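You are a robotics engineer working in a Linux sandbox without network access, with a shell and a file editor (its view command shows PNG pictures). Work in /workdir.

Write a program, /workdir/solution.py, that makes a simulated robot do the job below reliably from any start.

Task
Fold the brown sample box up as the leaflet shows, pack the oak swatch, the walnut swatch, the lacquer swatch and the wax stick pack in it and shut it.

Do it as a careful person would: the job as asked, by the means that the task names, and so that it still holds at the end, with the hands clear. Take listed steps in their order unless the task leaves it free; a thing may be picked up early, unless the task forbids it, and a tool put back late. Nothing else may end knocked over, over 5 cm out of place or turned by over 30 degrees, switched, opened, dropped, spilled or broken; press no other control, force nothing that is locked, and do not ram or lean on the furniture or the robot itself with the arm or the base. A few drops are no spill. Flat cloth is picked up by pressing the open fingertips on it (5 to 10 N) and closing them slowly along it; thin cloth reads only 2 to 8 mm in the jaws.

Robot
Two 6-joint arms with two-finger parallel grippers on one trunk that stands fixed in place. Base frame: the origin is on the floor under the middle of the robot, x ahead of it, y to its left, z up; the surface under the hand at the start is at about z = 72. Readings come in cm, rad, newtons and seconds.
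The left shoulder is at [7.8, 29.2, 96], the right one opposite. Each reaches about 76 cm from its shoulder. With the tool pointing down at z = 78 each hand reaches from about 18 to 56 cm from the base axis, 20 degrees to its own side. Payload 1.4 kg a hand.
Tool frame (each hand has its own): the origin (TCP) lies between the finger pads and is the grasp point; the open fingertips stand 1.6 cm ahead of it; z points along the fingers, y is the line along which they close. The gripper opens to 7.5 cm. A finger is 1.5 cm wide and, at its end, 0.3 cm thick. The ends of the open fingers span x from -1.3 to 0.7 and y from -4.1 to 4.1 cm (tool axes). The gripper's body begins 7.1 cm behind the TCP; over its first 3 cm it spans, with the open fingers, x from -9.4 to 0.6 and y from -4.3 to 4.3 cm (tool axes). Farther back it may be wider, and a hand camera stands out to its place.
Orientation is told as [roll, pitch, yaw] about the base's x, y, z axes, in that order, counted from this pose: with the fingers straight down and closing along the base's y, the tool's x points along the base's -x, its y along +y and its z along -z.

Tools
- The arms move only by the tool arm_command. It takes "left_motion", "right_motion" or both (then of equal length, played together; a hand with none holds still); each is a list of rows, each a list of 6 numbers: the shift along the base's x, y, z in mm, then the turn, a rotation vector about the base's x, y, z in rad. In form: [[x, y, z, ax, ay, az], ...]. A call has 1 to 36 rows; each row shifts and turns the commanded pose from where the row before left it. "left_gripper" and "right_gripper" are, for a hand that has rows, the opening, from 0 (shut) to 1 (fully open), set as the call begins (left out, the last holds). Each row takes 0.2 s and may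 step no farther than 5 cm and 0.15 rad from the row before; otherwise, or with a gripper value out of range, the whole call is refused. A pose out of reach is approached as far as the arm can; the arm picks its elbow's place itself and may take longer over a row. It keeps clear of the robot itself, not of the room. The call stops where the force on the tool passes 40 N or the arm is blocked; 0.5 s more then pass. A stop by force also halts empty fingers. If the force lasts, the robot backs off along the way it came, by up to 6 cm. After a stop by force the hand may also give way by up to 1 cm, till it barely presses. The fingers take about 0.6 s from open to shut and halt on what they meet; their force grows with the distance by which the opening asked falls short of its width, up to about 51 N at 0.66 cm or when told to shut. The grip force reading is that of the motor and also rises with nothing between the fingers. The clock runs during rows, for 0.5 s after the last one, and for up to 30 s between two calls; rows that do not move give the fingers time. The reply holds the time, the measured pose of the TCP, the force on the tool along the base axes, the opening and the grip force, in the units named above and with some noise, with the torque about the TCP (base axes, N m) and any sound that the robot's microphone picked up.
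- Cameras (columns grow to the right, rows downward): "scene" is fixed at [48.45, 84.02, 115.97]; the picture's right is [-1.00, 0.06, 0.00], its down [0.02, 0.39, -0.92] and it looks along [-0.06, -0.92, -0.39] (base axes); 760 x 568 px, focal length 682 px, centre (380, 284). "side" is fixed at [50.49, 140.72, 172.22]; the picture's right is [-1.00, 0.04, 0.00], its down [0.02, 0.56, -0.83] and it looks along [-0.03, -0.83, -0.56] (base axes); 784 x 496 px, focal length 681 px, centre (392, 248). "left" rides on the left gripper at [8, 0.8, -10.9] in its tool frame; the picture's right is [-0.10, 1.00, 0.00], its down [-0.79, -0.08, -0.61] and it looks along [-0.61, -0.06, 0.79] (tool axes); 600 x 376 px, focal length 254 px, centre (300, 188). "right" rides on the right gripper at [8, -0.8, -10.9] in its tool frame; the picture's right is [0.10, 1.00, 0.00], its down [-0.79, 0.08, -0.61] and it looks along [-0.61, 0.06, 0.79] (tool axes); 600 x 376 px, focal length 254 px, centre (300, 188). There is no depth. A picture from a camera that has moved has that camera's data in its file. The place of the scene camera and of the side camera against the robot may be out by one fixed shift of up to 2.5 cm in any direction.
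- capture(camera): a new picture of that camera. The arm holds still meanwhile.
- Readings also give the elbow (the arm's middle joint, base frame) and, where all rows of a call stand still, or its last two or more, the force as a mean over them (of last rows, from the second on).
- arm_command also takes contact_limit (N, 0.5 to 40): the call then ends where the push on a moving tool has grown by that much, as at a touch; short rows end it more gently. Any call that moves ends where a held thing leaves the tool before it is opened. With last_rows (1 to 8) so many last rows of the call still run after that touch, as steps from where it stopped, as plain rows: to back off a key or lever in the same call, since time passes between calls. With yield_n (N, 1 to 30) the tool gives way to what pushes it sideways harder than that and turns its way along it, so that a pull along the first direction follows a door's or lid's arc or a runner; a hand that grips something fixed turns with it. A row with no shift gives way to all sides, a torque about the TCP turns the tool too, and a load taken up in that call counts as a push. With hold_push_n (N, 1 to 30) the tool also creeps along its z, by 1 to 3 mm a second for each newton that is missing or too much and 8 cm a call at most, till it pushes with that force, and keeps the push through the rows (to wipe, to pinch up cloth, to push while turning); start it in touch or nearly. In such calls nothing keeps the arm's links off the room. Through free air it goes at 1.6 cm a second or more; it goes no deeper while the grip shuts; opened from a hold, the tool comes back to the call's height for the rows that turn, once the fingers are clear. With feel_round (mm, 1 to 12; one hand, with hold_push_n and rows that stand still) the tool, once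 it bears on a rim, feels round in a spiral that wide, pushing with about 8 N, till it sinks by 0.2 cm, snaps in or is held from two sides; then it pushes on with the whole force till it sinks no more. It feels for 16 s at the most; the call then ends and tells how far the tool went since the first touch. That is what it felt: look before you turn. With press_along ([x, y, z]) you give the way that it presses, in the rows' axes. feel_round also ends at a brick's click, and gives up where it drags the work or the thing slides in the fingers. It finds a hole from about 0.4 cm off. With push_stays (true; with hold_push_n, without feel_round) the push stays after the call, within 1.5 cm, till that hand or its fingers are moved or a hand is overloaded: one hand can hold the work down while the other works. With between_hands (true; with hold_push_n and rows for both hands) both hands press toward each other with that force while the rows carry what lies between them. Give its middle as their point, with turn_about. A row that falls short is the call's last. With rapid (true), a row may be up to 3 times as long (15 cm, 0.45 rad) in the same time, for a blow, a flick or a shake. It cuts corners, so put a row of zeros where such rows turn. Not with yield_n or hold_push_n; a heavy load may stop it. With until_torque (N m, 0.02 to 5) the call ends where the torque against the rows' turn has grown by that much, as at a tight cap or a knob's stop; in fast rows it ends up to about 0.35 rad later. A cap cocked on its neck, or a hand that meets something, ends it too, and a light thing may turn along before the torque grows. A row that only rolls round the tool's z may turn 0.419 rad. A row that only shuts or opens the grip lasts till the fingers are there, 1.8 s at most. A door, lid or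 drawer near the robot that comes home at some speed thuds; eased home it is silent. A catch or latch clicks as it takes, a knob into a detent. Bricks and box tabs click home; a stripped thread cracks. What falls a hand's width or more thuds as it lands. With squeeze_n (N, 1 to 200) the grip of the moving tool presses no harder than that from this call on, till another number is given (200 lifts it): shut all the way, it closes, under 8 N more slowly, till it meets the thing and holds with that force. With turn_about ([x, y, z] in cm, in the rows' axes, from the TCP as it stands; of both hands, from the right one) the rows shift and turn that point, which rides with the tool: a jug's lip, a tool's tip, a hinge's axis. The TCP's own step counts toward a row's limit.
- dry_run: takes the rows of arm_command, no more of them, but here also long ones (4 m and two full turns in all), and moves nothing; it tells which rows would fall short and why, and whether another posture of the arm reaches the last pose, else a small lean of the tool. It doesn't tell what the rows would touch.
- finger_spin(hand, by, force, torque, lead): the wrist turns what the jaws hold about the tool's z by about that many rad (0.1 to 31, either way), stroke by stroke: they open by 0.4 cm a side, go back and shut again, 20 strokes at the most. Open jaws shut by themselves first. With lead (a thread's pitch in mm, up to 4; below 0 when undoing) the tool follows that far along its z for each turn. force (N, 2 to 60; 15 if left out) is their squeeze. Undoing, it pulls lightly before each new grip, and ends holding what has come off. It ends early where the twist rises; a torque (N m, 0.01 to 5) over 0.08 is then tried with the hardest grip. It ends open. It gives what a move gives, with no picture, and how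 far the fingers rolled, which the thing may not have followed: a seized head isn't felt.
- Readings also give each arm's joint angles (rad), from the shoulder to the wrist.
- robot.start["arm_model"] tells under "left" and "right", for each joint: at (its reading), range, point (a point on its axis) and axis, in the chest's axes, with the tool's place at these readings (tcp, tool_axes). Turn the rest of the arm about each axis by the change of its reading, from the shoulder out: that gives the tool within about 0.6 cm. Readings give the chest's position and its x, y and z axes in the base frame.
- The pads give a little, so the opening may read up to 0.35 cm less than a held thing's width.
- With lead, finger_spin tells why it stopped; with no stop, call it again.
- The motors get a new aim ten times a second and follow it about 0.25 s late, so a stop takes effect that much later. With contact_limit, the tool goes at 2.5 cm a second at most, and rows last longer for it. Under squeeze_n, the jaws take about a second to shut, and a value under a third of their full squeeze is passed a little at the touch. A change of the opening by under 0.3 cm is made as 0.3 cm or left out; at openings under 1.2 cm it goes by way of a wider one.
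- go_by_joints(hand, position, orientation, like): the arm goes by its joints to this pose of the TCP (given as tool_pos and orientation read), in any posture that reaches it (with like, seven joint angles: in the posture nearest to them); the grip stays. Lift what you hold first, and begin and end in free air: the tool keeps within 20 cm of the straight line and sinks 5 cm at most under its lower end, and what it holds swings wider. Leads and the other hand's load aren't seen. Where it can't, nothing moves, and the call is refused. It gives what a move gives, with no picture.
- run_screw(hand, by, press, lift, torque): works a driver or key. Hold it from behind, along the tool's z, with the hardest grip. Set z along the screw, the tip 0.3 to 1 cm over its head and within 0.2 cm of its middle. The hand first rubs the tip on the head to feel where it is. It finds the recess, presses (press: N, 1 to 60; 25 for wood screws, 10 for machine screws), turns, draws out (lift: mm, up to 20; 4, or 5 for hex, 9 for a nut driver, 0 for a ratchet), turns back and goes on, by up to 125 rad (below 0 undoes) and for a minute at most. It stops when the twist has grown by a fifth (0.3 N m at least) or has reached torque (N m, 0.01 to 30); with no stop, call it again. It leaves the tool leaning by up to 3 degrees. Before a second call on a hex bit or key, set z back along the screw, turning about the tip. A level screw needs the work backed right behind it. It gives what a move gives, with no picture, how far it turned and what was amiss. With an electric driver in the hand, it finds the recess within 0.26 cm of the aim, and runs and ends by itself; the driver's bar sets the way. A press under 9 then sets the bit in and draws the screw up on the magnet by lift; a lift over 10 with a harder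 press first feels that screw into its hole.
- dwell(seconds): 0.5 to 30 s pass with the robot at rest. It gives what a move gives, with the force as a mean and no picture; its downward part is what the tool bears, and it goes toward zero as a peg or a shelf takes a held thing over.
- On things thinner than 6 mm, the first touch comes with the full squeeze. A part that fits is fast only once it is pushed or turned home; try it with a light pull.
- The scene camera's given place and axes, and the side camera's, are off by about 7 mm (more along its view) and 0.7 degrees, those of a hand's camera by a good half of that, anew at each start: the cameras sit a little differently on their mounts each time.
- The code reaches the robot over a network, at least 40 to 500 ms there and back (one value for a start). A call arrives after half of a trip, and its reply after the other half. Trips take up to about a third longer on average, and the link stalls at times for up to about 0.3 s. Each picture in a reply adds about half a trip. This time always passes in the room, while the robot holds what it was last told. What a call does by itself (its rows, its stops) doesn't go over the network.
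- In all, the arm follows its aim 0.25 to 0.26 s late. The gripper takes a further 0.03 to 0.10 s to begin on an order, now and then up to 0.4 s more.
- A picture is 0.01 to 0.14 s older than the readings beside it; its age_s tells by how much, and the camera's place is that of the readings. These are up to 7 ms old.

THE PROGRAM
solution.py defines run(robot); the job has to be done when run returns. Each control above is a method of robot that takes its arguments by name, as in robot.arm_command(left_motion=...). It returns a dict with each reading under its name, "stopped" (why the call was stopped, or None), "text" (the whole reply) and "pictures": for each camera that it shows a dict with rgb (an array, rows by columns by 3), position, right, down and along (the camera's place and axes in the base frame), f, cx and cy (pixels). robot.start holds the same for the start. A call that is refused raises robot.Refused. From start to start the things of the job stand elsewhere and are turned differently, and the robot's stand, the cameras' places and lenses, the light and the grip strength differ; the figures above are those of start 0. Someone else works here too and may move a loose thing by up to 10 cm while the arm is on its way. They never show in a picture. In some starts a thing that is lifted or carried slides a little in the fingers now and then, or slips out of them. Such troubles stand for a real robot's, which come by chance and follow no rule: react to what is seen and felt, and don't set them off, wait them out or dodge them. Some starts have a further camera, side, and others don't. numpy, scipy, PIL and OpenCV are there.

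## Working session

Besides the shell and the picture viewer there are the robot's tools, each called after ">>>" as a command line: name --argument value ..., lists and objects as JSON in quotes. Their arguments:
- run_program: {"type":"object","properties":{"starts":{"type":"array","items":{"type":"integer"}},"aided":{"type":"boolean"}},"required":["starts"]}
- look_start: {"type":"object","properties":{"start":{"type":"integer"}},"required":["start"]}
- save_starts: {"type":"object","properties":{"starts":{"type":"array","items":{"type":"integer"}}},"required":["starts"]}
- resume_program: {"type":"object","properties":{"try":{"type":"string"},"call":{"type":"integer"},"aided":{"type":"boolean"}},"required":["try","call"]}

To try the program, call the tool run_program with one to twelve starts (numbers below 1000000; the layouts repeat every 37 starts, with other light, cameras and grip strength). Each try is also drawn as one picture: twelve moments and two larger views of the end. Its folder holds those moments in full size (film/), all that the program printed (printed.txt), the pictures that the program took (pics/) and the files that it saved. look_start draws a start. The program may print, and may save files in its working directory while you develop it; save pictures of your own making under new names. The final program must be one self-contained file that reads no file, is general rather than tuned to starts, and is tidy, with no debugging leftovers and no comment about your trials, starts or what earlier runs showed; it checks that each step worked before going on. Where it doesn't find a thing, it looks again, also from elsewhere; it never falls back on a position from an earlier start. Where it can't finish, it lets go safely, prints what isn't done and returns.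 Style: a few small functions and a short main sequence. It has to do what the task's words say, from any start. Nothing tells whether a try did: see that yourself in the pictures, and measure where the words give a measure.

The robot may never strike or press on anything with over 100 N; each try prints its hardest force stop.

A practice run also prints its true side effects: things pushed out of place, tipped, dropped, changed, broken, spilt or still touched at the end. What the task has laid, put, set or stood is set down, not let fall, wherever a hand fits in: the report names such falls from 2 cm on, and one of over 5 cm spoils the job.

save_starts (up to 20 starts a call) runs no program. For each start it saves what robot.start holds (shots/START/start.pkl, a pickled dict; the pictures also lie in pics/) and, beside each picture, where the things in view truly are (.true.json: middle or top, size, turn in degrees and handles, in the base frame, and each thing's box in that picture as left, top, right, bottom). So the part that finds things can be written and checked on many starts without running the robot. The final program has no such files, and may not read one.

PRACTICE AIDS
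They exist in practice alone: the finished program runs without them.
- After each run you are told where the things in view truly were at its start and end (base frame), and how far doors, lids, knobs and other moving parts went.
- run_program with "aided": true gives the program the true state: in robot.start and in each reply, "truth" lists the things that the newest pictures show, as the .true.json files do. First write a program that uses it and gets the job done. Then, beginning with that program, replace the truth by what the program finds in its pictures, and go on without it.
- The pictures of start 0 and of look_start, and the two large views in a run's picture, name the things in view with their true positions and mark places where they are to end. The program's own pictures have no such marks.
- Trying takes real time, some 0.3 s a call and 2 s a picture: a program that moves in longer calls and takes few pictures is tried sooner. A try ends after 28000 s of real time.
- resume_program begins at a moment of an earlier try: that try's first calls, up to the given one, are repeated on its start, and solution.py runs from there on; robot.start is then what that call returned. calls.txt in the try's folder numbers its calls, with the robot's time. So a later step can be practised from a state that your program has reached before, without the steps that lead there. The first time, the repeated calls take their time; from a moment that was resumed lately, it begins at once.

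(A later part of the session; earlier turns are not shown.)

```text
truly, at the end (base frame, cm): brown sample box middle [37.8, -0.3, 72.1], turned -144.0 degrees; oak swatch middle [77.6, 22.1, 72.9], turned -78.0 degrees; brown sample box inside top [37.9, -0.5, 72.3], turned -144.0 degrees; walnut swatch middle [65.1, 11.2, 72.9], turned -116.0 degrees; lacquer swatch middle [56.1, 17.3, 72.9], turned 179.0 degrees; wax stick pack middle [66.0, 25.2, 72.9], turned 15.0 degrees; brown sample box right back ear middle [34.7, -14.8, 72.1], turned to 0.0 degrees (shut 90.0, open 0.0); brown sample box wall top middle [30.4, 10.0, 72.1], turned to -0.0 degrees (shut 90.0, open 0.0); brown sample box inner wall middle [28.9, 12.2, 72.1], turned to -0.0 degrees (shut 90.0, open 0.0); brown sample box front wall middle [32.0, 7.8, 72.1], turned to -0.0 degrees (shut 90.0, open 0.0); brown sample box left front ear middle [40.8, 14.4, 72.1], turned to -0.0 degrees (shut 90.0, open 0.0); brown sample box right side middle [28.9, -6.7, 72.1], turned to 0.0 degrees (shut 90.0, open 0.0); brown sample box right lid wing middle [41.2, -22.3, 72.1], turned to 0.0 degrees (shut 90.0, open 0.0); brown sample box back wall middle [43.7, -8.5, 72.1], turned to -0.0 degrees (shut 90.0, open 0.0); brown sample box right front ear middle [22.9, 1.6, 72.1], turned to -0.0 degrees (shut 90.0, open 0.0); brown sample box left side middle [46.8, 6.1, 72.1], turned to 0.0 degrees (shut 90.0, open 0.0)
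truly, parts that move: brown sample box right side turns from 90 (shut) to 0 (open) degrees: 0 at the start, 0 to 0 on the way, 0 at the end; brown sample box right front ear turns from 90 (shut) to 0 (open) degrees: -0 at the start, -0 to -0 on the way, -0 at the end; brown sample box right back ear turns from 90 (shut) to 0 (open) degrees: 0 at the start, 0 to 0 on the way, 0 at the end; brown sample box front wall turns from 90 (shut) to 0 (open) degrees: -0 at the start, -0 to -0 on the way, -0 at the end; brown sample box wall top turns from 90 (shut) to 0 (open) degrees: -0 at the start, -0 to -0 on the way, -0 at the end; brown sample box inner wall turns from 90 (shut) to 0 (open) degrees: -0 at the start, -0 to -0 on the way, -0 at the end; brown sample box back wall turns from 90 (shut) to 0 (open) degrees: -0 at the start, -0 to -0 on the way, -0 at the end; brown sample box left front ear turns from 90 (shut) to 0 (open) degrees: -0 at the start, -0 to -0 on the way, -0 at the end

start 14: the program ran to its end; ended at 1604 s after 661 calls; force stops 0; side effects: none; picture: runs/071_start14/film.png
truly, at the start (base frame, cm): brown sample box middle [31.0, -10.3, 72.1], turned -123.0 degrees; oak swatch middle [47.3, 14.5, 72.9], turned -117.0 degrees; brown sample box inside top [31.2, -10.4, 72.3], turned -123.0 degrees; walnut swatch middle [70.9, 6.3, 72.9], turned 88.0 degrees; lacquer swatch middle [62.2, 13.4, 72.9], turned 18.0 degrees; wax stick pack middle [60.4, 2.1, 72.9], turned -70.0 degrees; brown sample box right side middle [25.0, -19.6, 72.1], turned to 0.0 degrees (shut 90.0, open 0.0); brown sample box back wall middle [39.4, -15.8, 72.1], turned to -0.0 degrees (shut 90.0, open 0.0); brown sample box right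 back ear middle [33.4, -25.0, 72.1], turned to 0.0 degrees (shut 90.0, open 0.0); brown sample box front wall middle [22.6, -4.9, 72.1], turned to -0.0 degrees (shut 90.0, open 0.0); brown sample box right front ear middle [16.4, -14.0, 72.1], turned to -0.0 degrees (shut 90.0, open 0.0); brown sample box wall top middle [20.4, -3.4, 72.1], turned to -0.0 degrees (shut 90.0, open 0.0); brown sample box left side middle [37.0, -1.1, 72.1], turned to 0.0 degrees (shut 90.0, open 0.0); brown sample box inner wall middle [18.2, -1.9, 72.1], turned to -0.0 degrees (shut 90.0, open 0.0); brown sample box left back ear middle [45.4, -6.6, 72.1], turned to 0.0 degrees (shut 90.0, open 0.0); brown sample box lid middle [47.4, -21.0, 72.1], turned to -0.0 degrees (shut 90.0, open 0.0)
truly, at the end (base frame, cm): brown sample box middle [33.3, -15.6, 72.1], turned -142.0 degrees; oak swatch middle [47.3, 14.5, 72.9], turned -117.0 degrees; brown sample box inside top [33.4, -15.7, 72.3], turned -142.0 degrees; walnut swatch middle [70.9, 6.3, 72.9], turned 88.0 degrees; lacquer swatch middle [67.9, 15.3, 72.9], turned 18.0 degrees; wax stick pack middle [57.5, 24.1, 72.9], turned -98.0 degrees; brown sample box left front ear middle [33.4, -6.3, 74.5], turned to 89.6 degrees (shut 90.0, open 0.0); brown sample box wall top middle [28.8, -9.7, 76.9], turned to 85.8 degrees (shut 90.0, open 0.0); brown sample box front wall middle [28.6, -9.5, 74.5], turned to 89.4 degrees (shut 90.0, open 0.0); brown sample box inner wall middle [29.1, -10.0, 74.6], turned to 93.3 degrees (shut 90.0, open 0.0); brown sample box left side middle [40.1, -10.3, 74.5], turned to 90.3 degrees (shut 90.0, open 0.0); brown sample box left lid wing middle [50.2, -23.5, 80.6], turned to 78.9 degrees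 (shut 90.0, open 0.0); brown sample box right front ear middle [24.2, -13.3, 74.6], turned to 89.6 degrees (shut 90.0, open 0.0); brown sample box lid flap middle [47.0, -33.4, 84.8], turned to 77.8 degrees (shut 90.0, open 0.0); brown sample box lid middle [43.9, -29.3, 79.0], turned to -0.0 degrees (shut 90.0, open 0.0); brown sample box left back ear middle [42.6, -17.8, 74.5], turned to 87.1 degrees (shut 90.0, open 0.0)
truly, parts that move: brown sample box right side turns from 90 (shut) to 0 (open) degrees: 0 at the start, 0 to 141.8 on the way, 88.9 at the end; brown sample box back wall turns from 90 (shut) to 0 (open) degrees: -0 at the start, -1.1 to 76.3 on the way, 76.3 at the end; brown sample box right back ear turns from 90 (shut) to 0 (open) degrees: 0 at the start, -15.1 to 148.3 on the way, 87.1 at the end; brown sample box front wall turns from 90 (shut) to 0 (open) degrees: -0 at the start, -0.3 to 90.6 on the way, 89.4 at the end; brown sample box right front ear turns from 90 (shut) to 0 (open) degrees: -0 at the start, -15.1 to 149.2 on the way, 89.6 at the end; brown sample box wall top turns from 90 (shut) to 0 (open) degrees: -0 at the start, -0.1 to 93.9 on the way, 85.8 at the end; brown sample box left side turns from 90 (shut) to 0 (open) degrees: 0 at the start, 0 to 153.1 on the way, 90.3 at the end; brown sample box inner wall turns from 90 (shut) to 0 (open) degrees: -0 at the start, -0 to 132 on the way, 93.3 at the end

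start 17: the program ran to its end; ended at 1851 s after 863 calls; force stops 1, the hardest at 40 N; side effects: none; picture: runs/071_start17/film.png
truly, at the start (base frame, cm): brown sample box middle [38.3, -12.4, 72.1], turned -134.0 degrees; oak swatch middle [55.4, 20.8, 72.9], turned 96.0 degrees; brown sample box inside top [38.4, -12.6, 72.3], turned -134.0 degrees; walnut swatch middle [44.4, 15.7, 72.9], turned 167.0 degrees; lacquer swatch middle [75.2, 20.5, 72.9], turned 99.0 degrees; wax stick pack middle [66.4, 8.3, 72.9], turned 107.0 degrees; brown sample box front wall middle [31.1, -5.4, 72.1], turned to -0.0 degrees (shut 90.0, open 0.0); brown sample box wall top middle [29.2, -3.6, 72.1], turned to -0.0 degrees (shut 90.0, open 0.0); brown sample box right front ear middle [23.3, -13.2, 72.1], turned to -0.0 degrees (shut 90.0, open 0.0); brown sample box right side middle [30.6, -20.3, 72.1], turned to 0.0 degrees (shut 90.0, open 0.0); brown sample box inner wall middle [27.3, -1.7, 72.1], turned to 0.0 degrees (shut 90.0, open 0.0); brown sample box left front ear middle [38.6, 2.6, 72.1], turned to -0.0 degrees (shut 90.0, open 0.0); brown sample box left side middle [46.0, -4.5, 72.1], turned to 0.0 degrees (shut 90.0, open 0.0); brown sample box back wall middle [45.5, -19.4, 72.1], turned to -0.0 degrees (shut 90.0, open 0.0); brown sample box right back ear middle [37.8, -27.3, 72.1], turned to 0.0 degrees (shut 90.0, open 0.0); brown sample box left back ear middle [53.1, -11.5, 72.1], turned to 0.0 degrees (shut 90.0, open 0.0)
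truly, at the end (base frame, cm): brown sample box middle [37.1, -12.2, 72.1], turned -165.0 degrees; oak swatch middle [42.0, -15.5, 73.2], turned 14.0 degrees; brown sample box inside top [37.2, -12.4, 72.3], turned -165.0 degrees; walnut swatch middle [35.8, -16.6, 73.2], turned 14.0 degrees; lacquer swatch middle [39.8, -9.0, 73.2], turned 14.0 degrees; wax stick pack middle [67.3, 7.7, 72.9], turned 115.0 degrees; brown sample box lid flap middle [42.1, -31.2, 86.4], turned to 78.4 degrees (shut 90.0, open 0.0); brown sample box right lid wing middle [33.4, -29.0, 80.6], turned to 102.0 degrees (shut 90.0, open 0.0); leaflet middle [81.5, 0.3, 85.3], turned -134.0 degrees; brown sample box left front ear middle [40.9, -3.7, 74.6], turned to 89.6 degrees (shut 90.0, open 0.0); brown sample box left side middle [45.5, -10.0, 74.5], turned to 88.9 degrees (shut 90.0, open 0.0); brown sample box lid middle [41.3, -28.2, 79.3], turned to 33.6 degrees (shut 90.0, open 0.0); brown sample box right back ear middle [33.1, -21.1, 74.6], turned to 84.7 degrees (shut 90.0, open 0.0); brown sample box left lid wing middle [48.6, -25.1, 80.6], turned to 101.8 degrees (shut 90.0, open 0.0); brown sample box wall top middle [35.3, -5.1, 76.9], turned to 80.3 degrees (shut 90.0, open 0.0); brown sample box front wall middle [35.2, -4.8, 74.5], turned to 89.5 degrees (shut 90.0, open 0.0)
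truly, parts that move: brown sample box front wall turns from 90 (shut) to 0 (open) degrees: -0 at the start, -0.2 to 90.8 on the way, 89.5 at the end; brown sample box wall top turns from 90 (shut) to 0 (open) degrees: -0 at the start, -0.5 to 82.2 on the way, 80.3 at the end; brown sample box right front ear turns from 90 (shut) to 0 (open) degrees: -0 at the start, -14.4 to 147.2 on the way, 89.9 at the end; brown sample box right side turns from 90 (shut) to 0 (open) degrees: 0 at the start, 0 to 141.4 on the way, 88.6 at the end; brown sample box inner wall turns from 90 (shut) to 0 (open) degrees: 0 at the start, 0 to 131.1 on the way, 98.7 at the end; brown sample box left front ear turns from 90 (shut) to 0 (open) degrees: -0 at the start, -28.7 to 143.5 on the way, 89.6 at the end; brown sample box left side turns from 90 (shut) to 0 (open) degrees: 0 at the start, 0 to 148.4 on the way, 88.9 at the end; brown sample box back wall turns from 90 (shut) to 0 (open) degrees: -0 at the start, -1 to 18.5 on the way, 18.5 at the end

start 22: the program ran to its end; ended at 2542 s after 1166 calls; force stops 2, the hardest at 41 N; side effects: none; picture: runs/071_start22/film.png
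truly, at the start (base frame, cm): brown sample box middle [38.3, -11.7, 72.1], turned -155.0 degrees; oak swatch middle [46.8, 19.5, 72.9], turned -75.0 degrees; brown sample box inside top [38.4, -11.9, 72.3], turned -155.0 degrees; walnut swatch middle [57.7, 21.5, 72.9], turned -71.0 degrees; lacquer swatch middle [54.5, 8.6, 72.9], turned -1.0 degrees; wax stick pack middle [65.0, 3.3, 72.9], turned -169.0 degrees; brown sample box back wall middle [42.6, -20.8, 72.1], turned to -0.0 degrees (shut 90.0, open 0.0); brown sample box right side middle [28.4, -16.4, 72.1], turned to 0.0 degrees (shut 90.0, open 0.0); brown sample box right back ear middle [32.7, -25.4, 72.1], turned to 0.0 degrees (shut 90.0, open 0.0); brown sample box front wall middle [34.0, -2.7, 72.1], turned to -0.0 degrees (shut 90.0, open 0.0); brown sample box left side middle [48.3, -7.0, 72.1], turned to 0.0 degrees (shut 90.0, open 0.0); brown sample box left back ear middle [52.5, -16.0, 72.1], turned to 0.0 degrees (shut 90.0, open 0.0); brown sample box right front ear middle [24.0, -7.2, 72.1], turned to -0.0 degrees (shut 90.0, open 0.0); brown sample box wall top middle [32.8, -0.2, 72.1], turned to -0.0 degrees (shut 90.0, open 0.0); brown sample box lid middle [46.7, -29.3, 72.1], turned to 0.0 degrees (shut 90.0, open 0.0); brown sample box right lid wing middle [37.8, -33.9, 72.1], turned to 0.0 degrees (shut 90.0, open 0.0)
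truly, at the end (base frame, cm): brown sample box middle [30.5, -4.9, 72.1], turned -157.0 degrees; oak swatch middle [34.9, -6.6, 73.2], turned -155.0 degrees; brown sample box inside top [30.5, -5.1, 72.3], turned -157.0 degrees; walnut swatch middle [29.2, -10.9, 73.2], turned -158.0 degrees; lacquer swatch middle [32.5, -1.3, 73.2], turned 26.0 degrees; wax stick pack middle [27.2, -5.2, 73.2], turned -158.0 degrees; brown sample box wall top middle [27.6, 1.9, 76.9], turned to 77.4 degrees (shut 90.0, open 0.0); brown sample box inner wall middle [27.8, 1.5, 74.7], turned to 101.5 degrees (shut 90.0, open 0.0); brown sample box front wall middle [27.5, 2.2, 74.5], turned to 89.5 degrees (shut 90.0, open 0.0); brown sample box left front ear middle [33.0, 4.1, 74.6], turned to 89.6 degrees (shut 90.0, open 0.0); brown sample box left side middle [38.5, -1.6, 74.5], turned to 88.6 degrees (shut 90.0, open 0.0); brown sample box right side middle [22.4, -8.3, 74.5], turned to 88.6 degrees (shut 90.0, open 0.0); brown sample box left back ear middle [38.9, -9.4, 74.6], turned to 87.4 degrees (shut 90.0, open 0.0); brown sample box right back ear middle [27.4, -16.6, 74.5], turned to 32.0 degrees (shut 90.0, open 0.0); brown sample box back wall middle [34.3, -14.2, 72.1], turned to -0.0 degrees (shut 90.0, open 0.0); brown sample box lid middle [36.8, -20.0, 78.1], turned to 55.6 degrees (shut 90.0, open 0.0)
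truly, parts that move: brown sample box back wall turns from 90 (shut) to 0 (open) degrees: -0 at the start, -1.5 to 3.8 on the way, -0 at the end; brown sample box right side turns from 90 (shut) to 0 (open) degrees: 0 at the start, 0 to 150.7 on the way, 88.6 at the end; brown sample box right back ear turns from 90 (shut) to 0 (open) degrees: 0 at the start, -39.3 to 65.9 on the way, 32 at the end; brown sample box front wall turns from 90 (shut) to 0 (open) degrees: -0 at the start, -0.4 to 90.6 on the way, 89.5 at the end; brown sample box left side turns from 90 (shut) to 0 (open) degrees: 0 at the start, 0 to 149.3 on the way, 88.6 at the end; brown sample box left back ear turns from 90 (shut) to 0 (open) degrees: 0 at the start, -33.3 to 149.5 on the way, 87.4 at the end; brown sample box right front ear turns from 90 (shut) to 0 (open) degrees: -0 at the start, -38.8 to 148.8 on the way, 89.6 at the end; brown sample box wall top turns from 90 (shut) to 0 (open) degrees: -0 at the start, -0.4 to 80.2 on the way, 77.4 at the end

start 26: the program ran to its end; ended at 1987 s after 938 calls; force stops 1, the hardest at 40 N; side effects: none; picture: runs/071_start26/film.png
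truly, at the start (base frame, cm): brown sample box middle [29.7, -8.4, 72.1], turned -135.0 degrees; oak swatch middle [48.1, 9.2, 72.9], turned -93.0 degrees; brown sample box inside top [29.8, -8.5, 72.3], turned -135.0 degrees; walnut swatch middle [57.9, 14.3, 72.9], turned 62.0 degrees; lacquer swatch middle [61.7, -5.4, 72.9], turned 161.0 degrees; wax stick pack middle [68.8, 4.9, 72.9], turned 45.0 degrees; brown sample box back wall middle [36.8, -15.5, 72.1], turned to -0.0 degrees (shut 90.0, open 0.0); brown sample box left back ear middle [44.5, -7.6, 72.1], turned to 0.0 degrees (shut 90.0, open 0.0); brown sample box lid middle [43.5, -22.1, 72.1], turned to -0.0 degrees (shut 90.0, open 0.0); brown sample box left front ear middle [30.2, 6.6, 72.1], turned to -0.0 degrees (shut 90.0, open 0.0); brown sample box right back ear middle [29.0, -23.2, 72.1], turned to 0.0 degrees (shut 90.0, open 0.0); brown sample box left side middle [37.4, -0.6, 72.1], turned to 0.0 degrees (shut 90.0, open 0.0); brown sample box left lid wing middle [50.8, -15.3, 72.1], turned to 0.0 degrees (shut 90.0, open 0.0); brown sample box right side middle [21.9, -16.2, 72.1], turned to 0.0 degrees (shut 90.0, open 0.0); brown sample box right lid wing middle [36.7, -29.4, 72.1], turned to 0.0 degrees (shut 90.0, open 0.0); brown sample box front wall middle [22.6, -1.3, 72.1], turned to -0.0 degrees (shut 90.0, open 0.0)
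truly, at the end (base frame, cm): brown sample box middle [37.9, -10.9, 72.1], turned -162.0 degrees; oak swatch middle [42.3, -14.0, 73.2], turned -162.0 degrees; brown sample box inside top [38.0, -11.1, 72.3], turned -162.0 degrees; walnut swatch middle [36.2, -15.8, 73.2], turned 17.0 degrees; lacquer swatch middle [40.2, -7.5, 73.2], turned 18.0 degrees; wax stick pack middle [34.1, -9.8, 73.2], turned 18.0 degrees; brown sample box right lid wing middle [32.6, -20.1, 82.7], turned to 101.2 degrees (shut 90.0, open 0.0); brown sample box lid flap middle [39.6, -16.1, 90.2], turned to 63.6 degrees (shut 90.0, open 0.0); brown sample box lid middle [40.6, -19.4, 82.8], turned to 51.1 degrees (shut 90.0, open 0.0); brown sample box right back ear middle [34.4, -19.9, 74.5], turned to 86.6 degrees (shut 90.0, open 0.0); brown sample box left lid wing middle [47.6, -15.4, 82.7], turned to 101.6 degrees (shut 90.0, open 0.0); brown sample box right side middle [29.7, -13.6, 74.5], turned to 88.8 degrees (shut 90.0, open 0.0); brown sample box back wall middle [40.7, -19.6, 74.0], turned to 52.1 degrees (shut 90.0, open 0.0); brown sample box left back ear middle [46.0, -16.2, 74.5], turned to 87.3 degrees (shut 90.0, open 0.0); brown sample box right front ear middle [30.2, -5.7, 74.6], turned to 89.6 degrees (shut 90.0, open 0.0); brown sample box wall top middle [35.7, -3.9, 76.9], turned to 80.8 degrees (shut 90.0, open 0.0)
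truly, parts that move: brown sample box back wall turns from 90 (shut) to 0 (open) degrees: -0 at the start, -1.9 to 90.5 on the way, 52.1 at the end; brown sample box left back ear turns from 90 (shut) to 0 (open) degrees: 0 at the start, -44.6 to 149.2 on the way, 87.3 at the end; brown sample box lid turns from 90 (shut) to 0 (open) degrees: -0 at the start, -4 to 84.5 on the way, 51.1 at the end; brown sample box left front ear turns from 90 (shut) to 0 (open) degrees: -0 at the start, -44.1 to 138.5 on the way, 89.6 at the end; brown sample box right back ear turns from 90 (shut) to 0 (open) degrees: 0 at the start, -12.6 to 148.1 on the way, 86.6 at the end; brown sample box left side turns from 90 (shut) to 0 (open) degrees: 0 at the start, 0 to 152.1 on the way, 88.9 at the end; brown sample box left lid wing turns from 90 (shut) to 0 (open) degrees: 0 at the start, 0 to 169.4 on the way, 101.6 at the end; brown sample box right side turns from 90 (shut) to 0 (open) degrees: 0 at the start, 0 to 140.7 on the way, 88.8 at the end

start 29: the program ran to its end; ended at 1665 s after 819 calls; force stops 1, the hardest at 48 N; side effects: none; picture: runs/071_start29/film.png
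truly, at the start (base frame, cm): brown sample box middle [42.5, -19.9, 72.1], turned -107.0 degrees; oak swatch middle [46.5, -1.3, 72.9], turned -93.0 degrees; brown sample box inside top [42.7, -19.9, 72.3], turned -107.0 degrees; walnut swatch middle [34.6, 15.3, 72.9], turned -128.0 degrees; lacquer swatch middle [31.1, 1.8, 72.9], turned 124.0 degrees; wax stick pack middle [44.9, 18.4, 72.9], turned -112.0 degrees; brown sample box left front ear middle [36.0, -6.3, 72.1], turned to -0.0 degrees (shut 90.0, open 0.0); brown sample box wall top middle [30.4, -16.1, 72.1], turned to -0.0 degrees (shut 90.0, open 0.0); brown sample box inner wall middle [27.8, -15.3, 72.1], turned to 0.0 degrees (shut 90.0, open 0.0); brown sample box front wall middle [32.9, -16.9, 72.1], turned to -0.0 degrees (shut 90.0, open 0.0); brown sample box right front ear middle [29.5, -27.3, 72.1], turned to -0.0 degrees (shut 90.0, open 0.0); brown sample box left side middle [45.8, -9.3, 72.1], turned to 0.0 degrees (shut 90.0, open 0.0); brown sample box right side middle [39.2, -30.4, 72.1], turned to 0.0 degrees (shut 90.0, open 0.0); leaflet middle [65.9, 17.5, 85.3], turned -90.0 degrees; brown sample box back wall middle [52.1, -22.8, 72.1], turned to -0.0 degrees (shut 90.0, open 0.0); brown sample box left back ear middle [55.3, -12.3, 72.1], turned to 0.0 degrees (shut 90.0, open 0.0)
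truly, at the end (base frame, cm): brown sample box middle [34.0, -3.5, 72.2], turned -123.0 degrees; oak swatch middle [45.6, -56.6, 72.9], turned -125.0 degrees; brown sample box inside top [34.1, -3.6, 72.3], turned -123.0 degrees; walnut swatch middle [36.5, 21.7, 72.9], turned -110.0 degrees; lacquer swatch middle [47.4, 32.7, 72.9], turned -86.0 degrees; wax stick pack middle [44.9, 18.4, 72.9], turned -112.0 degrees; brown sample box left side middle [40.0, 5.6, 72.6], turned to 11.8 degrees (shut 90.0, open 0.0); brown sample box left front ear middle [31.5, 11.3, 72.7], turned to 0.7 degrees (shut 90.0, open 0.0); brown sample box left back ear middle [48.3, 0.1, 72.7], turned to 1.2 degrees (shut 90.0, open 0.0); brown sample box front wall middle [25.6, 2.0, 72.2], turned to 0.4 degrees (shut 90.0, open 0.0); brown sample box back wall middle [42.3, -9.0, 72.2], turned to -0.0 degrees (shut 90.0, open 0.0); brown sample box wall top middle [23.4, 3.5, 72.2], turned to -0.1 degrees (shut 90.0, open 0.0); brown sample box inner wall middle [21.1, 5.0, 72.2], turned to -0.1 degrees (shut 90.0, open 0.0); brown sample box right side middle [28.9, -11.1, 74.5], turned to 79.5 degrees (shut 90.0, open 0.0); brown sample box left lid wing middle [56.0, -6.1, 72.2], turned to 1.1 degrees (shut 90.0, open 0.0); brown sample box right front ear middle [20.0, -6.5, 74.2], turned to -24.1 degrees (shut 90.0, open 0.0)
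truly, parts that move: brown sample box left front ear turns from 90 (shut) to 0 (open) degrees: -0 at the start, -0 to 1.3 on the way, 0.7 at the end; brown sample box wall top turns from 90 (shut) to 0 (open) degrees: -0 at the start, -0.1 to -0 on the way, -0.1 at the end; brown sample box inner wall turns from 90 (shut) to 0 (open) degrees: 0 at the start, -0.1 to 0 on the way, -0.1 at the end; brown sample box front wall turns from 90 (shut) to 0 (open) degrees: -0 at the start, -0 to 1.3 on the way, 0.4 at the end; brown sample box right front ear turns from 90 (shut) to 0 (open) degrees: -0 at the start, -53.7 to -0 on the way, -24.1 at the end; brown sample box left side turns from 90 (shut) to 0 (open) degrees: 0 at the start, 0 to 63.9 on the way, 11.8 at the end; brown sample box right side turns from 90 (shut) to 0 (open) degrees: 0 at the start, 0 to 154.8 on the way, 79.5 at the end; brown sample box back wall turns from 90 (shut) to 0 (open) degrees: -0 at the start, -0.9 to 3.8 on the way, -0 at the end

start 34: the program ran to its end; ended at 1833 s after 882 calls; force stops 1, the hardest at 76 N; side effects: none; picture: runs/071_start34/film.png
truly, at the start (base frame, cm): brown sample box middle [45.2, -12.7, 72.1], turned -132.0 degrees; oak swatch middle [58.6, 12.5, 72.9], turned 31.0 degrees; brown sample box inside top [45.3, -12.8, 72.3], turned -132.0 degrees; walnut swatch middle [72.6, 20.4, 72.9], turned 53.0 degrees; lacquer swatch middle [65.1, -4.2, 72.9], turned 175.0 degrees; wax stick pack middle [71.1, 5.6, 72.9], turned -149.0 degrees; brown sample box right front ear middle [30.2, -13.9, 72.1], turned to -0.0 degrees (shut 90.0, open 0.0); brown sample box right side middle [37.8, -20.8, 72.1], turned to 0.0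 degrees (shut 90.0, open 0.0); brown sample box front wall middle [37.8, -5.9, 72.1], turned to -0.0 degrees (shut 90.0, open 0.0); brown sample box wall top middle [35.8, -4.1, 72.1], turned to -0.0 degrees (shut 90.0, open 0.0); brown sample box inner wall middle [33.9, -2.4, 72.1], turned to 0.0 degrees (shut 90.0, open 0.0); brown sample box right back ear middle [45.2, -27.5, 72.1], turned to 0.0 degrees (shut 90.0, open 0.0); brown sample box back wall middle [52.6, -19.5, 72.1], turned to -0.0 degrees (shut 90.0, open 0.0); brown sample box left front ear middle [45.1, 2.3, 72.1], turned to -0.0 degrees (shut 90.0, open 0.0); brown sample box left side middle [52.6, -4.6, 72.1], turned to 0.0 degrees (shut 90.0, open 0.0); brown sample box left back ear middle [60.0, -11.3, 72.1], turned to 0.0 degrees (shut 90.0, open 0.0)
truly, at the end (base frame, cm): brown sample box middle [38.7, -11.4, 72.1], turned -159.0 degrees; oak swatch middle [43.8, -14.4, 73.2], turned 21.0 degrees; brown sample box inside top [38.8, -11.5, 72.3], turned -159.0 degrees; walnut swatch middle [37.7, -16.9, 73.2], turned 19.0 degrees; lacquer swatch middle [40.8, -8.0, 73.2], turned -160.0 degrees; wax stick pack middle [71.9, 5.7, 72.9], turned -157.0 degrees; brown sample box right lid wing middle [37.6, -30.1, 80.0], turned to 103.5 degrees (shut 90.0, open 0.0); leaflet middle [88.8, -2.9, 85.3], turned -132.0 degrees; brown sample box left side middle [46.8, -8.3, 74.5], turned to 89.4 degrees (shut 90.0, open 0.0); brown sample box lid flap middle [47.0, -33.0, 83.9], turned to 79.2 degrees (shut 90.0, open 0.0); brown sample box left front ear middle [41.4, -2.4, 74.5], turned to 89.6 degrees (shut 90.0, open 0.0); brown sample box lid middle [45.1, -28.0, 78.3], turned to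 -0.2 degrees (shut 90.0, open 0.0); brown sample box right back ear middle [35.8, -20.6, 74.5], turned to 84.1 degrees (shut 90.0, open 0.0); brown sample box left back ear middle [47.1, -16.3, 74.5], turned to 84.1 degrees (shut 90.0, open 0.0); brown sample box right side middle [30.6, -14.5, 74.5], turned to 89.5 degrees (shut 90.0, open 0.0); brown sample box wall top middle [36.1, -4.5, 76.9], turned to 86.5 degrees (shut 90.0, open 0.0)
truly, parts that move: brown sample box right front ear turns from 90 (shut) to 0 (open) degrees: -0 at the start, -41.1 to 150.1 on the way, 89.6 at the end; brown sample box right side turns from 90 (shut) to 0 (open) degrees: 0 at the start, 0 to 151.3 on the way, 89.5 at the end; brown sample box front wall turns from 90 (shut) to 0 (open) degrees: -0 at the start, -0.1 to 90.6 on the way, 89.4 at the end; brown sample box wall top turns from 90 (shut) to 0 (open) degrees: -0 at the start, -0.1 to 86.9 on the way, 86.5 at the end; brown sample box inner wall turns from 90 (shut) to 0 (open) degrees: 0 at the start, 0 to 127.3 on the way, 92.6 at the end; brown sample box right back ear turns from 90 (shut) to 0 (open) degrees: 0 at the start, -41.6 to 149.9 on the way, 84.1 at the end; brown sample box back wall turns from 90 (shut) to 0 (open) degrees: -0 at the start, -0.9 to 71.6 on the way, 31.6 at the end; brown sample box left front ear turns from 90 (shut) to 0 (open) degrees: -0 at the start, -29.9 to 142 on the way, 89.6 at the end
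```

```bash
cd /workdir; for s in 0 3 4 6 10 12 14 17 22 26 29 34; do echo "== $s"; grep -e FAILED -e STOP -e FINISHED -e Error -e 'roll failed' -e 'blocked place' runs/071_start$s/log.txt | cut -c1-125 | head -14; done; tail -12 runs/071_start12/log.txt
```

```text
== 0
STOP 473 stopped in row 3 (left hand): the held thing left the tool; the commanded pose is now the measured one
STOP 474 stopped in row 4 (left hand): the held thing left the tool; the commanded pose is now the measured one
STOP 475 stopped in row 3 (left hand): the held thing left the tool; the commanded pose is now the measured one
STOP 477 stopped in row 2 (left hand): the held thing left the tool; the commanded pose is now the measured one
!!! FAILED 914 shut_lid the fingers do not sit on the front wall
FINISHED 962
== 3
!!! FAILED 177 put_aside lacquer swatch the lacquer swatch was moved
STOP 431 stopped in row 2 (left hand): the held thing left the tool; the commanded pose is now the measured one
STOP 438 stopped in row 14 (left hand): the arm was blocked; the commanded pose is now the measured one
!!! FAILED 621 fold_flap wingL (1.5, 4, -0.5) 88 95 the wingL does not stay up
  roll failed
  roll failed
STOP 898 stopped in row 10 (right hand): the held thing left the tool; the commanded pose is now the measured one
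!!! FAILED 1048 pack wax stick pack the fingers missed the wax stick pack
!!! FAILED 1060 pack wax stick pack the wax stick pack is out of reach
!!! FAILED 1069 pack wax stick pack the wax stick pack is out of reach
!!! FAILED 1078 pack wax stick pack the wax stick pack is out of reach
!!! FAILED 1087 pack wax stick pack the wax stick pack is out of reach
!!! FAILED 1096 pack wax stick pack the wax stick pack is out of reach
    do_job(Cell(robot)); note('FINISHED',robot.n)
== 4
STOP 337 stopped in row 3 (left hand): the held thing left the tool; the commanded pose is now the measured one
STOP 339 stopped in row 2 (left hand): the held thing left the tool; the commanded pose is now the measured one
  roll failed
!!! FAILED 520 fold_flap wingL (1.5, 4, -0.5) 88 95 the wingL does not stay up
!!! FAILED 784 fold_flap tuck (0, 3, -3, 5, -5) 72 78 the tuck does not stay up
!!! FAILED 925 pack oak swatch the oak swatch was moved
!!! FAILED 927 pack oak swatch the oak swatch was moved
!!! FAILED 1044 pack walnut swatch the walnut swatch cannot be brought into the box
!!! FAILED 1062 pack walnut swatch the walnut swatch was moved
!!! FAILED 1064 pack walnut swatch the walnut swatch was moved
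!!! FAILED 1066 pack walnut swatch the walnut swatch was moved
!!! FAILED 1068 pack walnut swatch the walnut swatch was moved
!!! FAILED 1070 pack walnut swatch the walnut swatch was moved
Cell(robot)); note('FINISHED',robot.n)
== 6
STOP 80 stopped in row 6 (right hand): the force on the tool passed its limit at 40 N (the readings are from after the stop);
  roll failed
STOP 399 stopped in row 3 (left hand): the held thing left the tool; the commanded pose is now the measured one
STOP 401 stopped in row 2 (left hand): the held thing left the tool; the commanded pose is now the measured one
  roll failed
  roll failed
!!! FAILED 620 fold_flap wingL (1.5, 4, -0.5) 88 95 the wingL does not stay up
STOP 762 stopped in row 5 (left hand): the held thing left the tool; the commanded pose is now the measured one
!!! FAILED 762 pack oak swatch stopped in row 5 (left hand): the held thing left the tool; the commanded pose is now the meas
!!! FAILED 777 pack oak swatch the oak swatch was moved
FINISHED 894
== 10
STOP 431 stopped in row 3 (left hand): the held thing left the tool; the commanded pose is now the measured one
STOP 432 stopped in row 2 (left hand): the held thing left the tool; the commanded pose is now the measured one
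STOP 434 stopped in row 2 (left hand): the held thing left the tool; the commanded pose is now the measured one
STOP 608 stopped in row 2 (right hand): the force on the tool passed its limit at 55 N (the readings are from after the stop)
  roll failed
!!! FAILED 740 pack wax stick pack the wax stick pack was moved
!!! FAILED 772 shut_lid the fingers do not sit on the front wall
FINISHED 817
== 12
    do_job(Cell(robot)); note('FINISHED',robot.n)
== 14
STOP 348 stopped in row 4 (left hand): the held thing left the tool; the commanded pose is now the measured one
!!! FAILED 629 raise_lid the box is not where it should be
!!! FAILED 641 raise_lid a pose was out of reach
!!! FAILED 652 raise_lid a pose was out of reach
!!! FAILED 661 raise_lid a pose was out of reach
== 17
STOP 118 stopped in row 6 (left hand): the force on the tool passed its limit at 40 N (the readings are from after the stop);
STOP 407 stopped in row 4 (left hand): the held thing left the tool; the commanded pose is now the measured one
STOP 409 stopped in row 3 (left hand): the held thing left the tool; the commanded pose is now the measured one
STOP 411 stopped in row 2 (left hand): the held thing left the tool; the commanded pose is now the measured one
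!!! FAILED 466 fold_front the tabs of the front wall did not click
STOP 505 stopped in row 2 (left hand): the held thing left the tool; the commanded pose is now the measured one
  roll failed
!!! FAILED 837 pack wax stick pack the fingers missed the wax stick pack
!!! FAILED 852 pack wax stick pack the wax stick pack was moved
!!! FAILED 854 pack wax stick pack the wax stick pack was moved
!!! FAILED 856 pack wax stick pack the wax stick pack was moved
!!! FAILED 861 pack wax stick pack the wax stick pack was moved
!!! FAILED 863 pack wax stick pack the wax stick pack was moved
ell(robot)); note('FINISHED',robot.n)
== 22
STOP 221 stopped in row 5 (right hand): the held thing left the tool; the commanded pose is now the measured one
  roll failed
STOP 463 stopped in row 3 (left hand): the held thing left the tool; the commanded pose is now the measured one
STOP 465 stopped in row 2 (left hand): the held thing left the tool; the commanded pose is now the measured one
  roll failed
  roll failed
!!! FAILED 689 fold_flap wingL (1.5, 4, -0.5) 88 95 the wingL does not stay up
STOP 800 stopped in row 2 (right hand): the force on the tool passed its limit at 41 N (the readings are from after the stop)
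  roll failed
STOP 882 stopped in row 1 (left hand): the force on the tool passed its limit at 40 N (the readings are from after the stop);
!!! FAILED 882 raise_lid stopped in row 1 (left hand): the force on the tool passed its limit at 40 N (the readings are from 
!!! FAILED 1072 shut_lid the box is not where it should be
!!! FAILED 1101 shut_lid the fingers do not sit on the front wall
!!! FAILED 1148 shut_lid the box is not where it should be
== 26
STOP 384 stopped in row 2 (right hand): the force on the tool passed its limit at 40 N (the readings are from after the stop)
!!! FAILED 384 fold_front stopped in row 2 (right hand): the force on the tool passed its limit at 40 N (the readings are fro
STOP 424 stopped in row 3 (left hand): the held thing left the tool; the commanded pose is now the measured one
STOP 425 stopped in row 3 (left hand): the held thing left the tool; the commanded pose is now the measured one
STOP 428 stopped in row 2 (left hand): the held thing left the tool; the commanded pose is now the measured one
STOP 543 stopped in row 3 (right hand): the held thing left the tool; the commanded pose is now the measured one
STOP 558 stopped in row 4 (right hand): the held thing left the tool; the commanded pose is now the measured one
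  roll failed
!!! FAILED 781 pack oak swatch the oak swatch was moved
STOP 794 stopped in row 5 (right hand): the held thing left the tool; the commanded pose is now the measured one
!!! FAILED 794 pack oak swatch stopped in row 5 (right hand): the held thing left the tool; the commanded pose is now the mea
FINISHED 938
== 29
!!! FAILED 14 put_aside lacquer swatch the lacquer swatch is not where it was
STOP 59 stopped in row 8 (right hand): the held thing left the tool; the commanded pose is now the measured one
!!! FAILED 59 put_aside oak swatch stopped in row 8 (right hand): the held thing left the tool; the commanded pose is now the
STOP 146 stopped in row 12 (left hand): the force on the tool passed its limit at 48 N (the readings are from after the stop)
  roll failed
  roll failed
  roll failed
  roll failed
  roll failed
  roll failed
!!! FAILED 294 fold_flap sideL (2, -2, 5, -5) 85 92 the sideL does not stay up
  roll failed
  roll failed
  roll failed
== 34
STOP 19 stopped in row 10 (right hand): the force on the tool passed its limit at 76 N (the readings are from after the stop)
!!! FAILED 21 fold_flap sideR (2, -2, 5, -5) 85 92 a pose was out of reach
  roll failed
  roll failed
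  roll failed
  roll failed
  roll failed
  roll failed
  roll failed
  roll failed
  roll failed
!!! FAILED 110 fold_flap sideR (2, -2, 5, -5) 85 92 the sideR does not stay up
STOP 433 stopped in row 3 (left hand): the held thing left the tool; the commanded pose is now the measured one
STOP 435 stopped in row 2 (left hand): the held thing left the tool; the commanded pose is now the measured one
    ~~~~~~^^^^^^
  File "solution.py", line 1175, in survey
    locate_items(cell, views + overview(cell, (2, 3)))
                               ~~~~~~~~^^^^^^^^^^^^^^
  File "solution.py", line 1136, in overview
    hand.travel(hand.to_box((vec(x, y, TABLE + 30), tool_axes(leaning(heading(turn), 8), heading(turn)))), 7.5 * (k % 2))
    ~~~~~~~~~~~^^^^^^^^^^^^^^^^^^^^^^^^^^^^^^^^^^^^^^^^^^^^^^^^^^^^^^^^^^^^^^^^^^^^^^^^^^^^^^^^^^^^^^^^^^^^^^^^^^^^^^^^^^
  File "solution.py", line 952, in travel
    raise Failed(f"the {self.name} hand cannot reach {np.round(pose[0])}")
<run_path>.Failed: the left hand cannot reach [-11.  -9.  30.]

END 
```

```bash
cd /workdir; cat dev/part; for s in 3 6; do echo "=== $s"; awk '/--- pinch wingL/{f=1} f' runs/071_start$s/log.txt | grep -v -e trim -e '^TXT' | sed 's/boxerr.*\] -\?[0-9.]*//; s/off \[[^ ]* \[[^ ]*//' | cut -c1-110 | head -48; done
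```

```text
#!/usr/bin/env python3
# part RUN_startK a b : log lines between calls a and b
import sys,re,os
a,b=int(sys.argv[2]),int(sys.argv[3]); n=0; pend=[]
for l in open('/workdir/runs/'+sys.argv[1]+'/log.txt'):
    m=re.match(r'\s*(?:[a-zA-Z!]+ )+?(\d+) ',l) if not l.startswith(('---','items','  haz','  felt','  miss')) else None
    if 'trim' in l and not os.environ.get('TRIM'): continue
    if m:
        n=int(m[1])
        if a<=n<=b: print(''.join(pend),end=''); print(l.rstrip()[:int(os.environ.get('W',140))])
        pend=[]
    else: pend.append(l.rstrip()[:120]+'\n')
=== 3
--- pinch wingL right 1.5 1 10
look 479 r 0.84  
  felt 485 1.0 -0.06 [1.58,0.65,2.8]
  shut 487 r tip [-8.8,20.8,-0.3] w 6.51 g 16 F [0,1,26]  
  rolled 488 r tip [-5.4,21.0,1.0] w 1.65 g 0 F [1,-2,19]  
look 491 r 0.81   wingL 3/0
--- pinch wingL right 1.5 1 10
look 493 r 0.82  
  felt 501 1.0 0.06 [0.2,-0.36,4.2]
  shut 503 r tip [-8.6,20.9,-0.4] w 6.63 g 17 F [-2,0,26]  
  rolled 504 r tip [-5.2,21.1,0.9] w 1.68 g 0 F [3,-2,19]  
look 507 r 0.81   wingL 7/0
--- pinch wingL right 1.5 1 10
look 509 r 0.84  
  felt 515 1.0 0.04 [0.0,0.73,3.4]
  shut 517 r tip [-8.7,20.8,-0.4] w 6.36 g 17 F [1,1,22]  
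  rolled 518 r tip [-5.1,20.8,0.5] w 0.0 g 13 F [1,-1,12]  
look 521 r 0.79   wingL 9/0
--- pinch wingL right 1.5 1 10
look 523 r 0.84  
  felt 529 1.0 0.09 [-0.17,0.99,3.0]
  shut 531 r tip [-8.8,20.8,-0.4] w 6.27 g 17 F [-1,-1,23]  
  rolled 532 r tip [-5.5,20.8,0.9] w 1.38 g 0 F [2,-1,17]  
look 535 r 0.8   wingL 9/0
--- pinch wingL right 1.5 1 10
look 537 r 0.83  
  felt 543 1.0 0.07 [0.5,0.45,3.2]
  shut 545 r tip [-8.8,20.7,-0.4] w 6.33 g 16 F [-1,1,23]  
  rolled 546 r tip [-5.4,21.0,0.8] w 1.08 g 0 F [1,-2,16]  
look 549 r 0.82   wingL 10/0
--- pinch wingL right 1.5 1 10
look 551 r 0.83  
  felt 557 1.0 0.11 [0.04,0.22,4.7]
  shut 559 r tip [-8.7,20.8,-0.4] w 6.36 g 17 F [2,1,23]  
  rolled 560 r tip [-4.8,21.0,0.4] w 0.0 g 18 F [1,-2,14]  
look 563 r 0.81   wingL 8/0
--- pinch wingL right 1.5 1 10
look 565 r 0.84  
  felt 571 1.0 0.08 [0.48,0.14,3.6]
  shut 573 r tip [-8.8,21.0,-0.4] w 6.3 g 17 F [-1,0,23]  
  rolled 574 r tip [-5.5,21.0,0.9] w 1.44 g 0 F [3,-3,18]  
look 577 r 0.83   wingL 9/0
--- pinch wingL right 1.5 1 10
look 579 r 0.82  
  felt 585 1.0 0.05 [0.13,1.39,3.1]
  shut 587 r tip [-8.8,20.8,-0.4] w 6.36 g 17 F [-1,0,24]  
  rolled 588 r tip [-5.1,20.9,0.7] w 0.57 g 0 F [2,-2,17]  
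look 591 r 0.81   wingL 9/0
=== 6
--- pinch wingL right -0.5 1 9
look 441 r 0.68  
  felt 446 0.55 -0.25 [2.96,1.5,5.4]
  shut 448 r tip [-10.2,19.0,-0.1] w 4.86 g 2 F [3,0,22]  
  rolled 449 r tip [-7.2,18.7,0.3] w 1.59 g 0 F [-5,0,13] wingL=2 
look 452 r 0.61   wingL 8/2
--- pinch wingL right -0.5 1 9
look 454 r 0.63  
  felt 461 0.55 -0.08 [0.89,1.03,4.2]
  shut 463 r tip [-10.4,18.9,-0.2] w 4.65 g 5 F [2,2,20] wingL=2 
  rolled 464 r tip [-6.7,18.3,0.2] w 0.83 g 0 F [-4,0,13] wingL=2 
look 467 r 0.6   wingL 9/2
--- arrange plan_pinch (37, -9) -200
--- steer sideR right 11 3 0 1 to (37, -9) -200 room 10.99
look 469 r 0.8  
  around 472 r tip [9.0,2.9,3.1] w 2.96 g 0 F [0,0,0] sideR=92 
  gripped 473 r tip [8.7,2.9,3.1] w 0.23 g 57 F [1,1,2] sideR=92 
  steered 476 r tip [8.6,3.1,3.1] w 0.23 g 58 F [0,-4,3] sideR=92 
look 479 r 0.63  
--- pinch wingL right 1.5 1 10
look 481 r 0.82  
  felt 486 0.55 -0.16 [2.13,1.4,5.5]
  shut 488 r tip [-10.4,21.0,-0.2] w 4.76 g 1 F [4,2,22] wingL=2 
  rolled 489 r tip [-6.1,20.5,0.0] w 0.65 g 0 F [0,-2,10] wingL=3 
look 492 r 0.76   wingL 4/4
--- pinch wingL right -0.5 1 10
look 494 r 0.74  
  felt 500 0.55 -0.26 [0.53,0.72,5.5]
  shut 502 r tip [-10.2,18.9,-0.1] w 4.45 g 7 F [0,1,23] wingL=4 
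  rolled 503 r tip [-6.8,18.5,0.1] w 0.47 g 0 F [-5,1,16] wingL=8 
look 506 r 0.68   wingL 10/8
--- pinch wingL right -0.5 1 9
look 508 r 0.73  
  felt 515 1.0 -0.3 [-0.25,0.66,3.8]
  shut 517 r tip [-10.2,18.8,-0.1] w 4.94 g 5 F [1,1,18] wingL=8 
  rolled 518 r tip [-7.6,18.5,0.8] w 3.51 g 17 F [-6,3,15] wingL=35 
look 521 r 0.64   wingL 13/12
--- roll wingL 123.79 right -0.5 0 1
look 523 r 0.53   wingL 13/12
  roll failed
look 526 r 0.62   wingL 10/12
--- arrange plan_pinch (37, -9) -210
--- steer sideR right 11 3 0 1 to (37, -9) -210 room 10.12
look 528 r 0.76  
  around 532 r tip [8.7,3.0,3.3] w 2.99 g 0 F [-1,0,0] sideR=92 
  gripped 533 r tip [8.6,3.0,3.2] w 0.21 g 56 F [1,-1,2] sideR=92 
  steered 536 r tip [8.1,3.7,3.3] w 0.23 g 57 F [0,-2,4] sideR=92  tilt 1
look 539 r 0.83  
```

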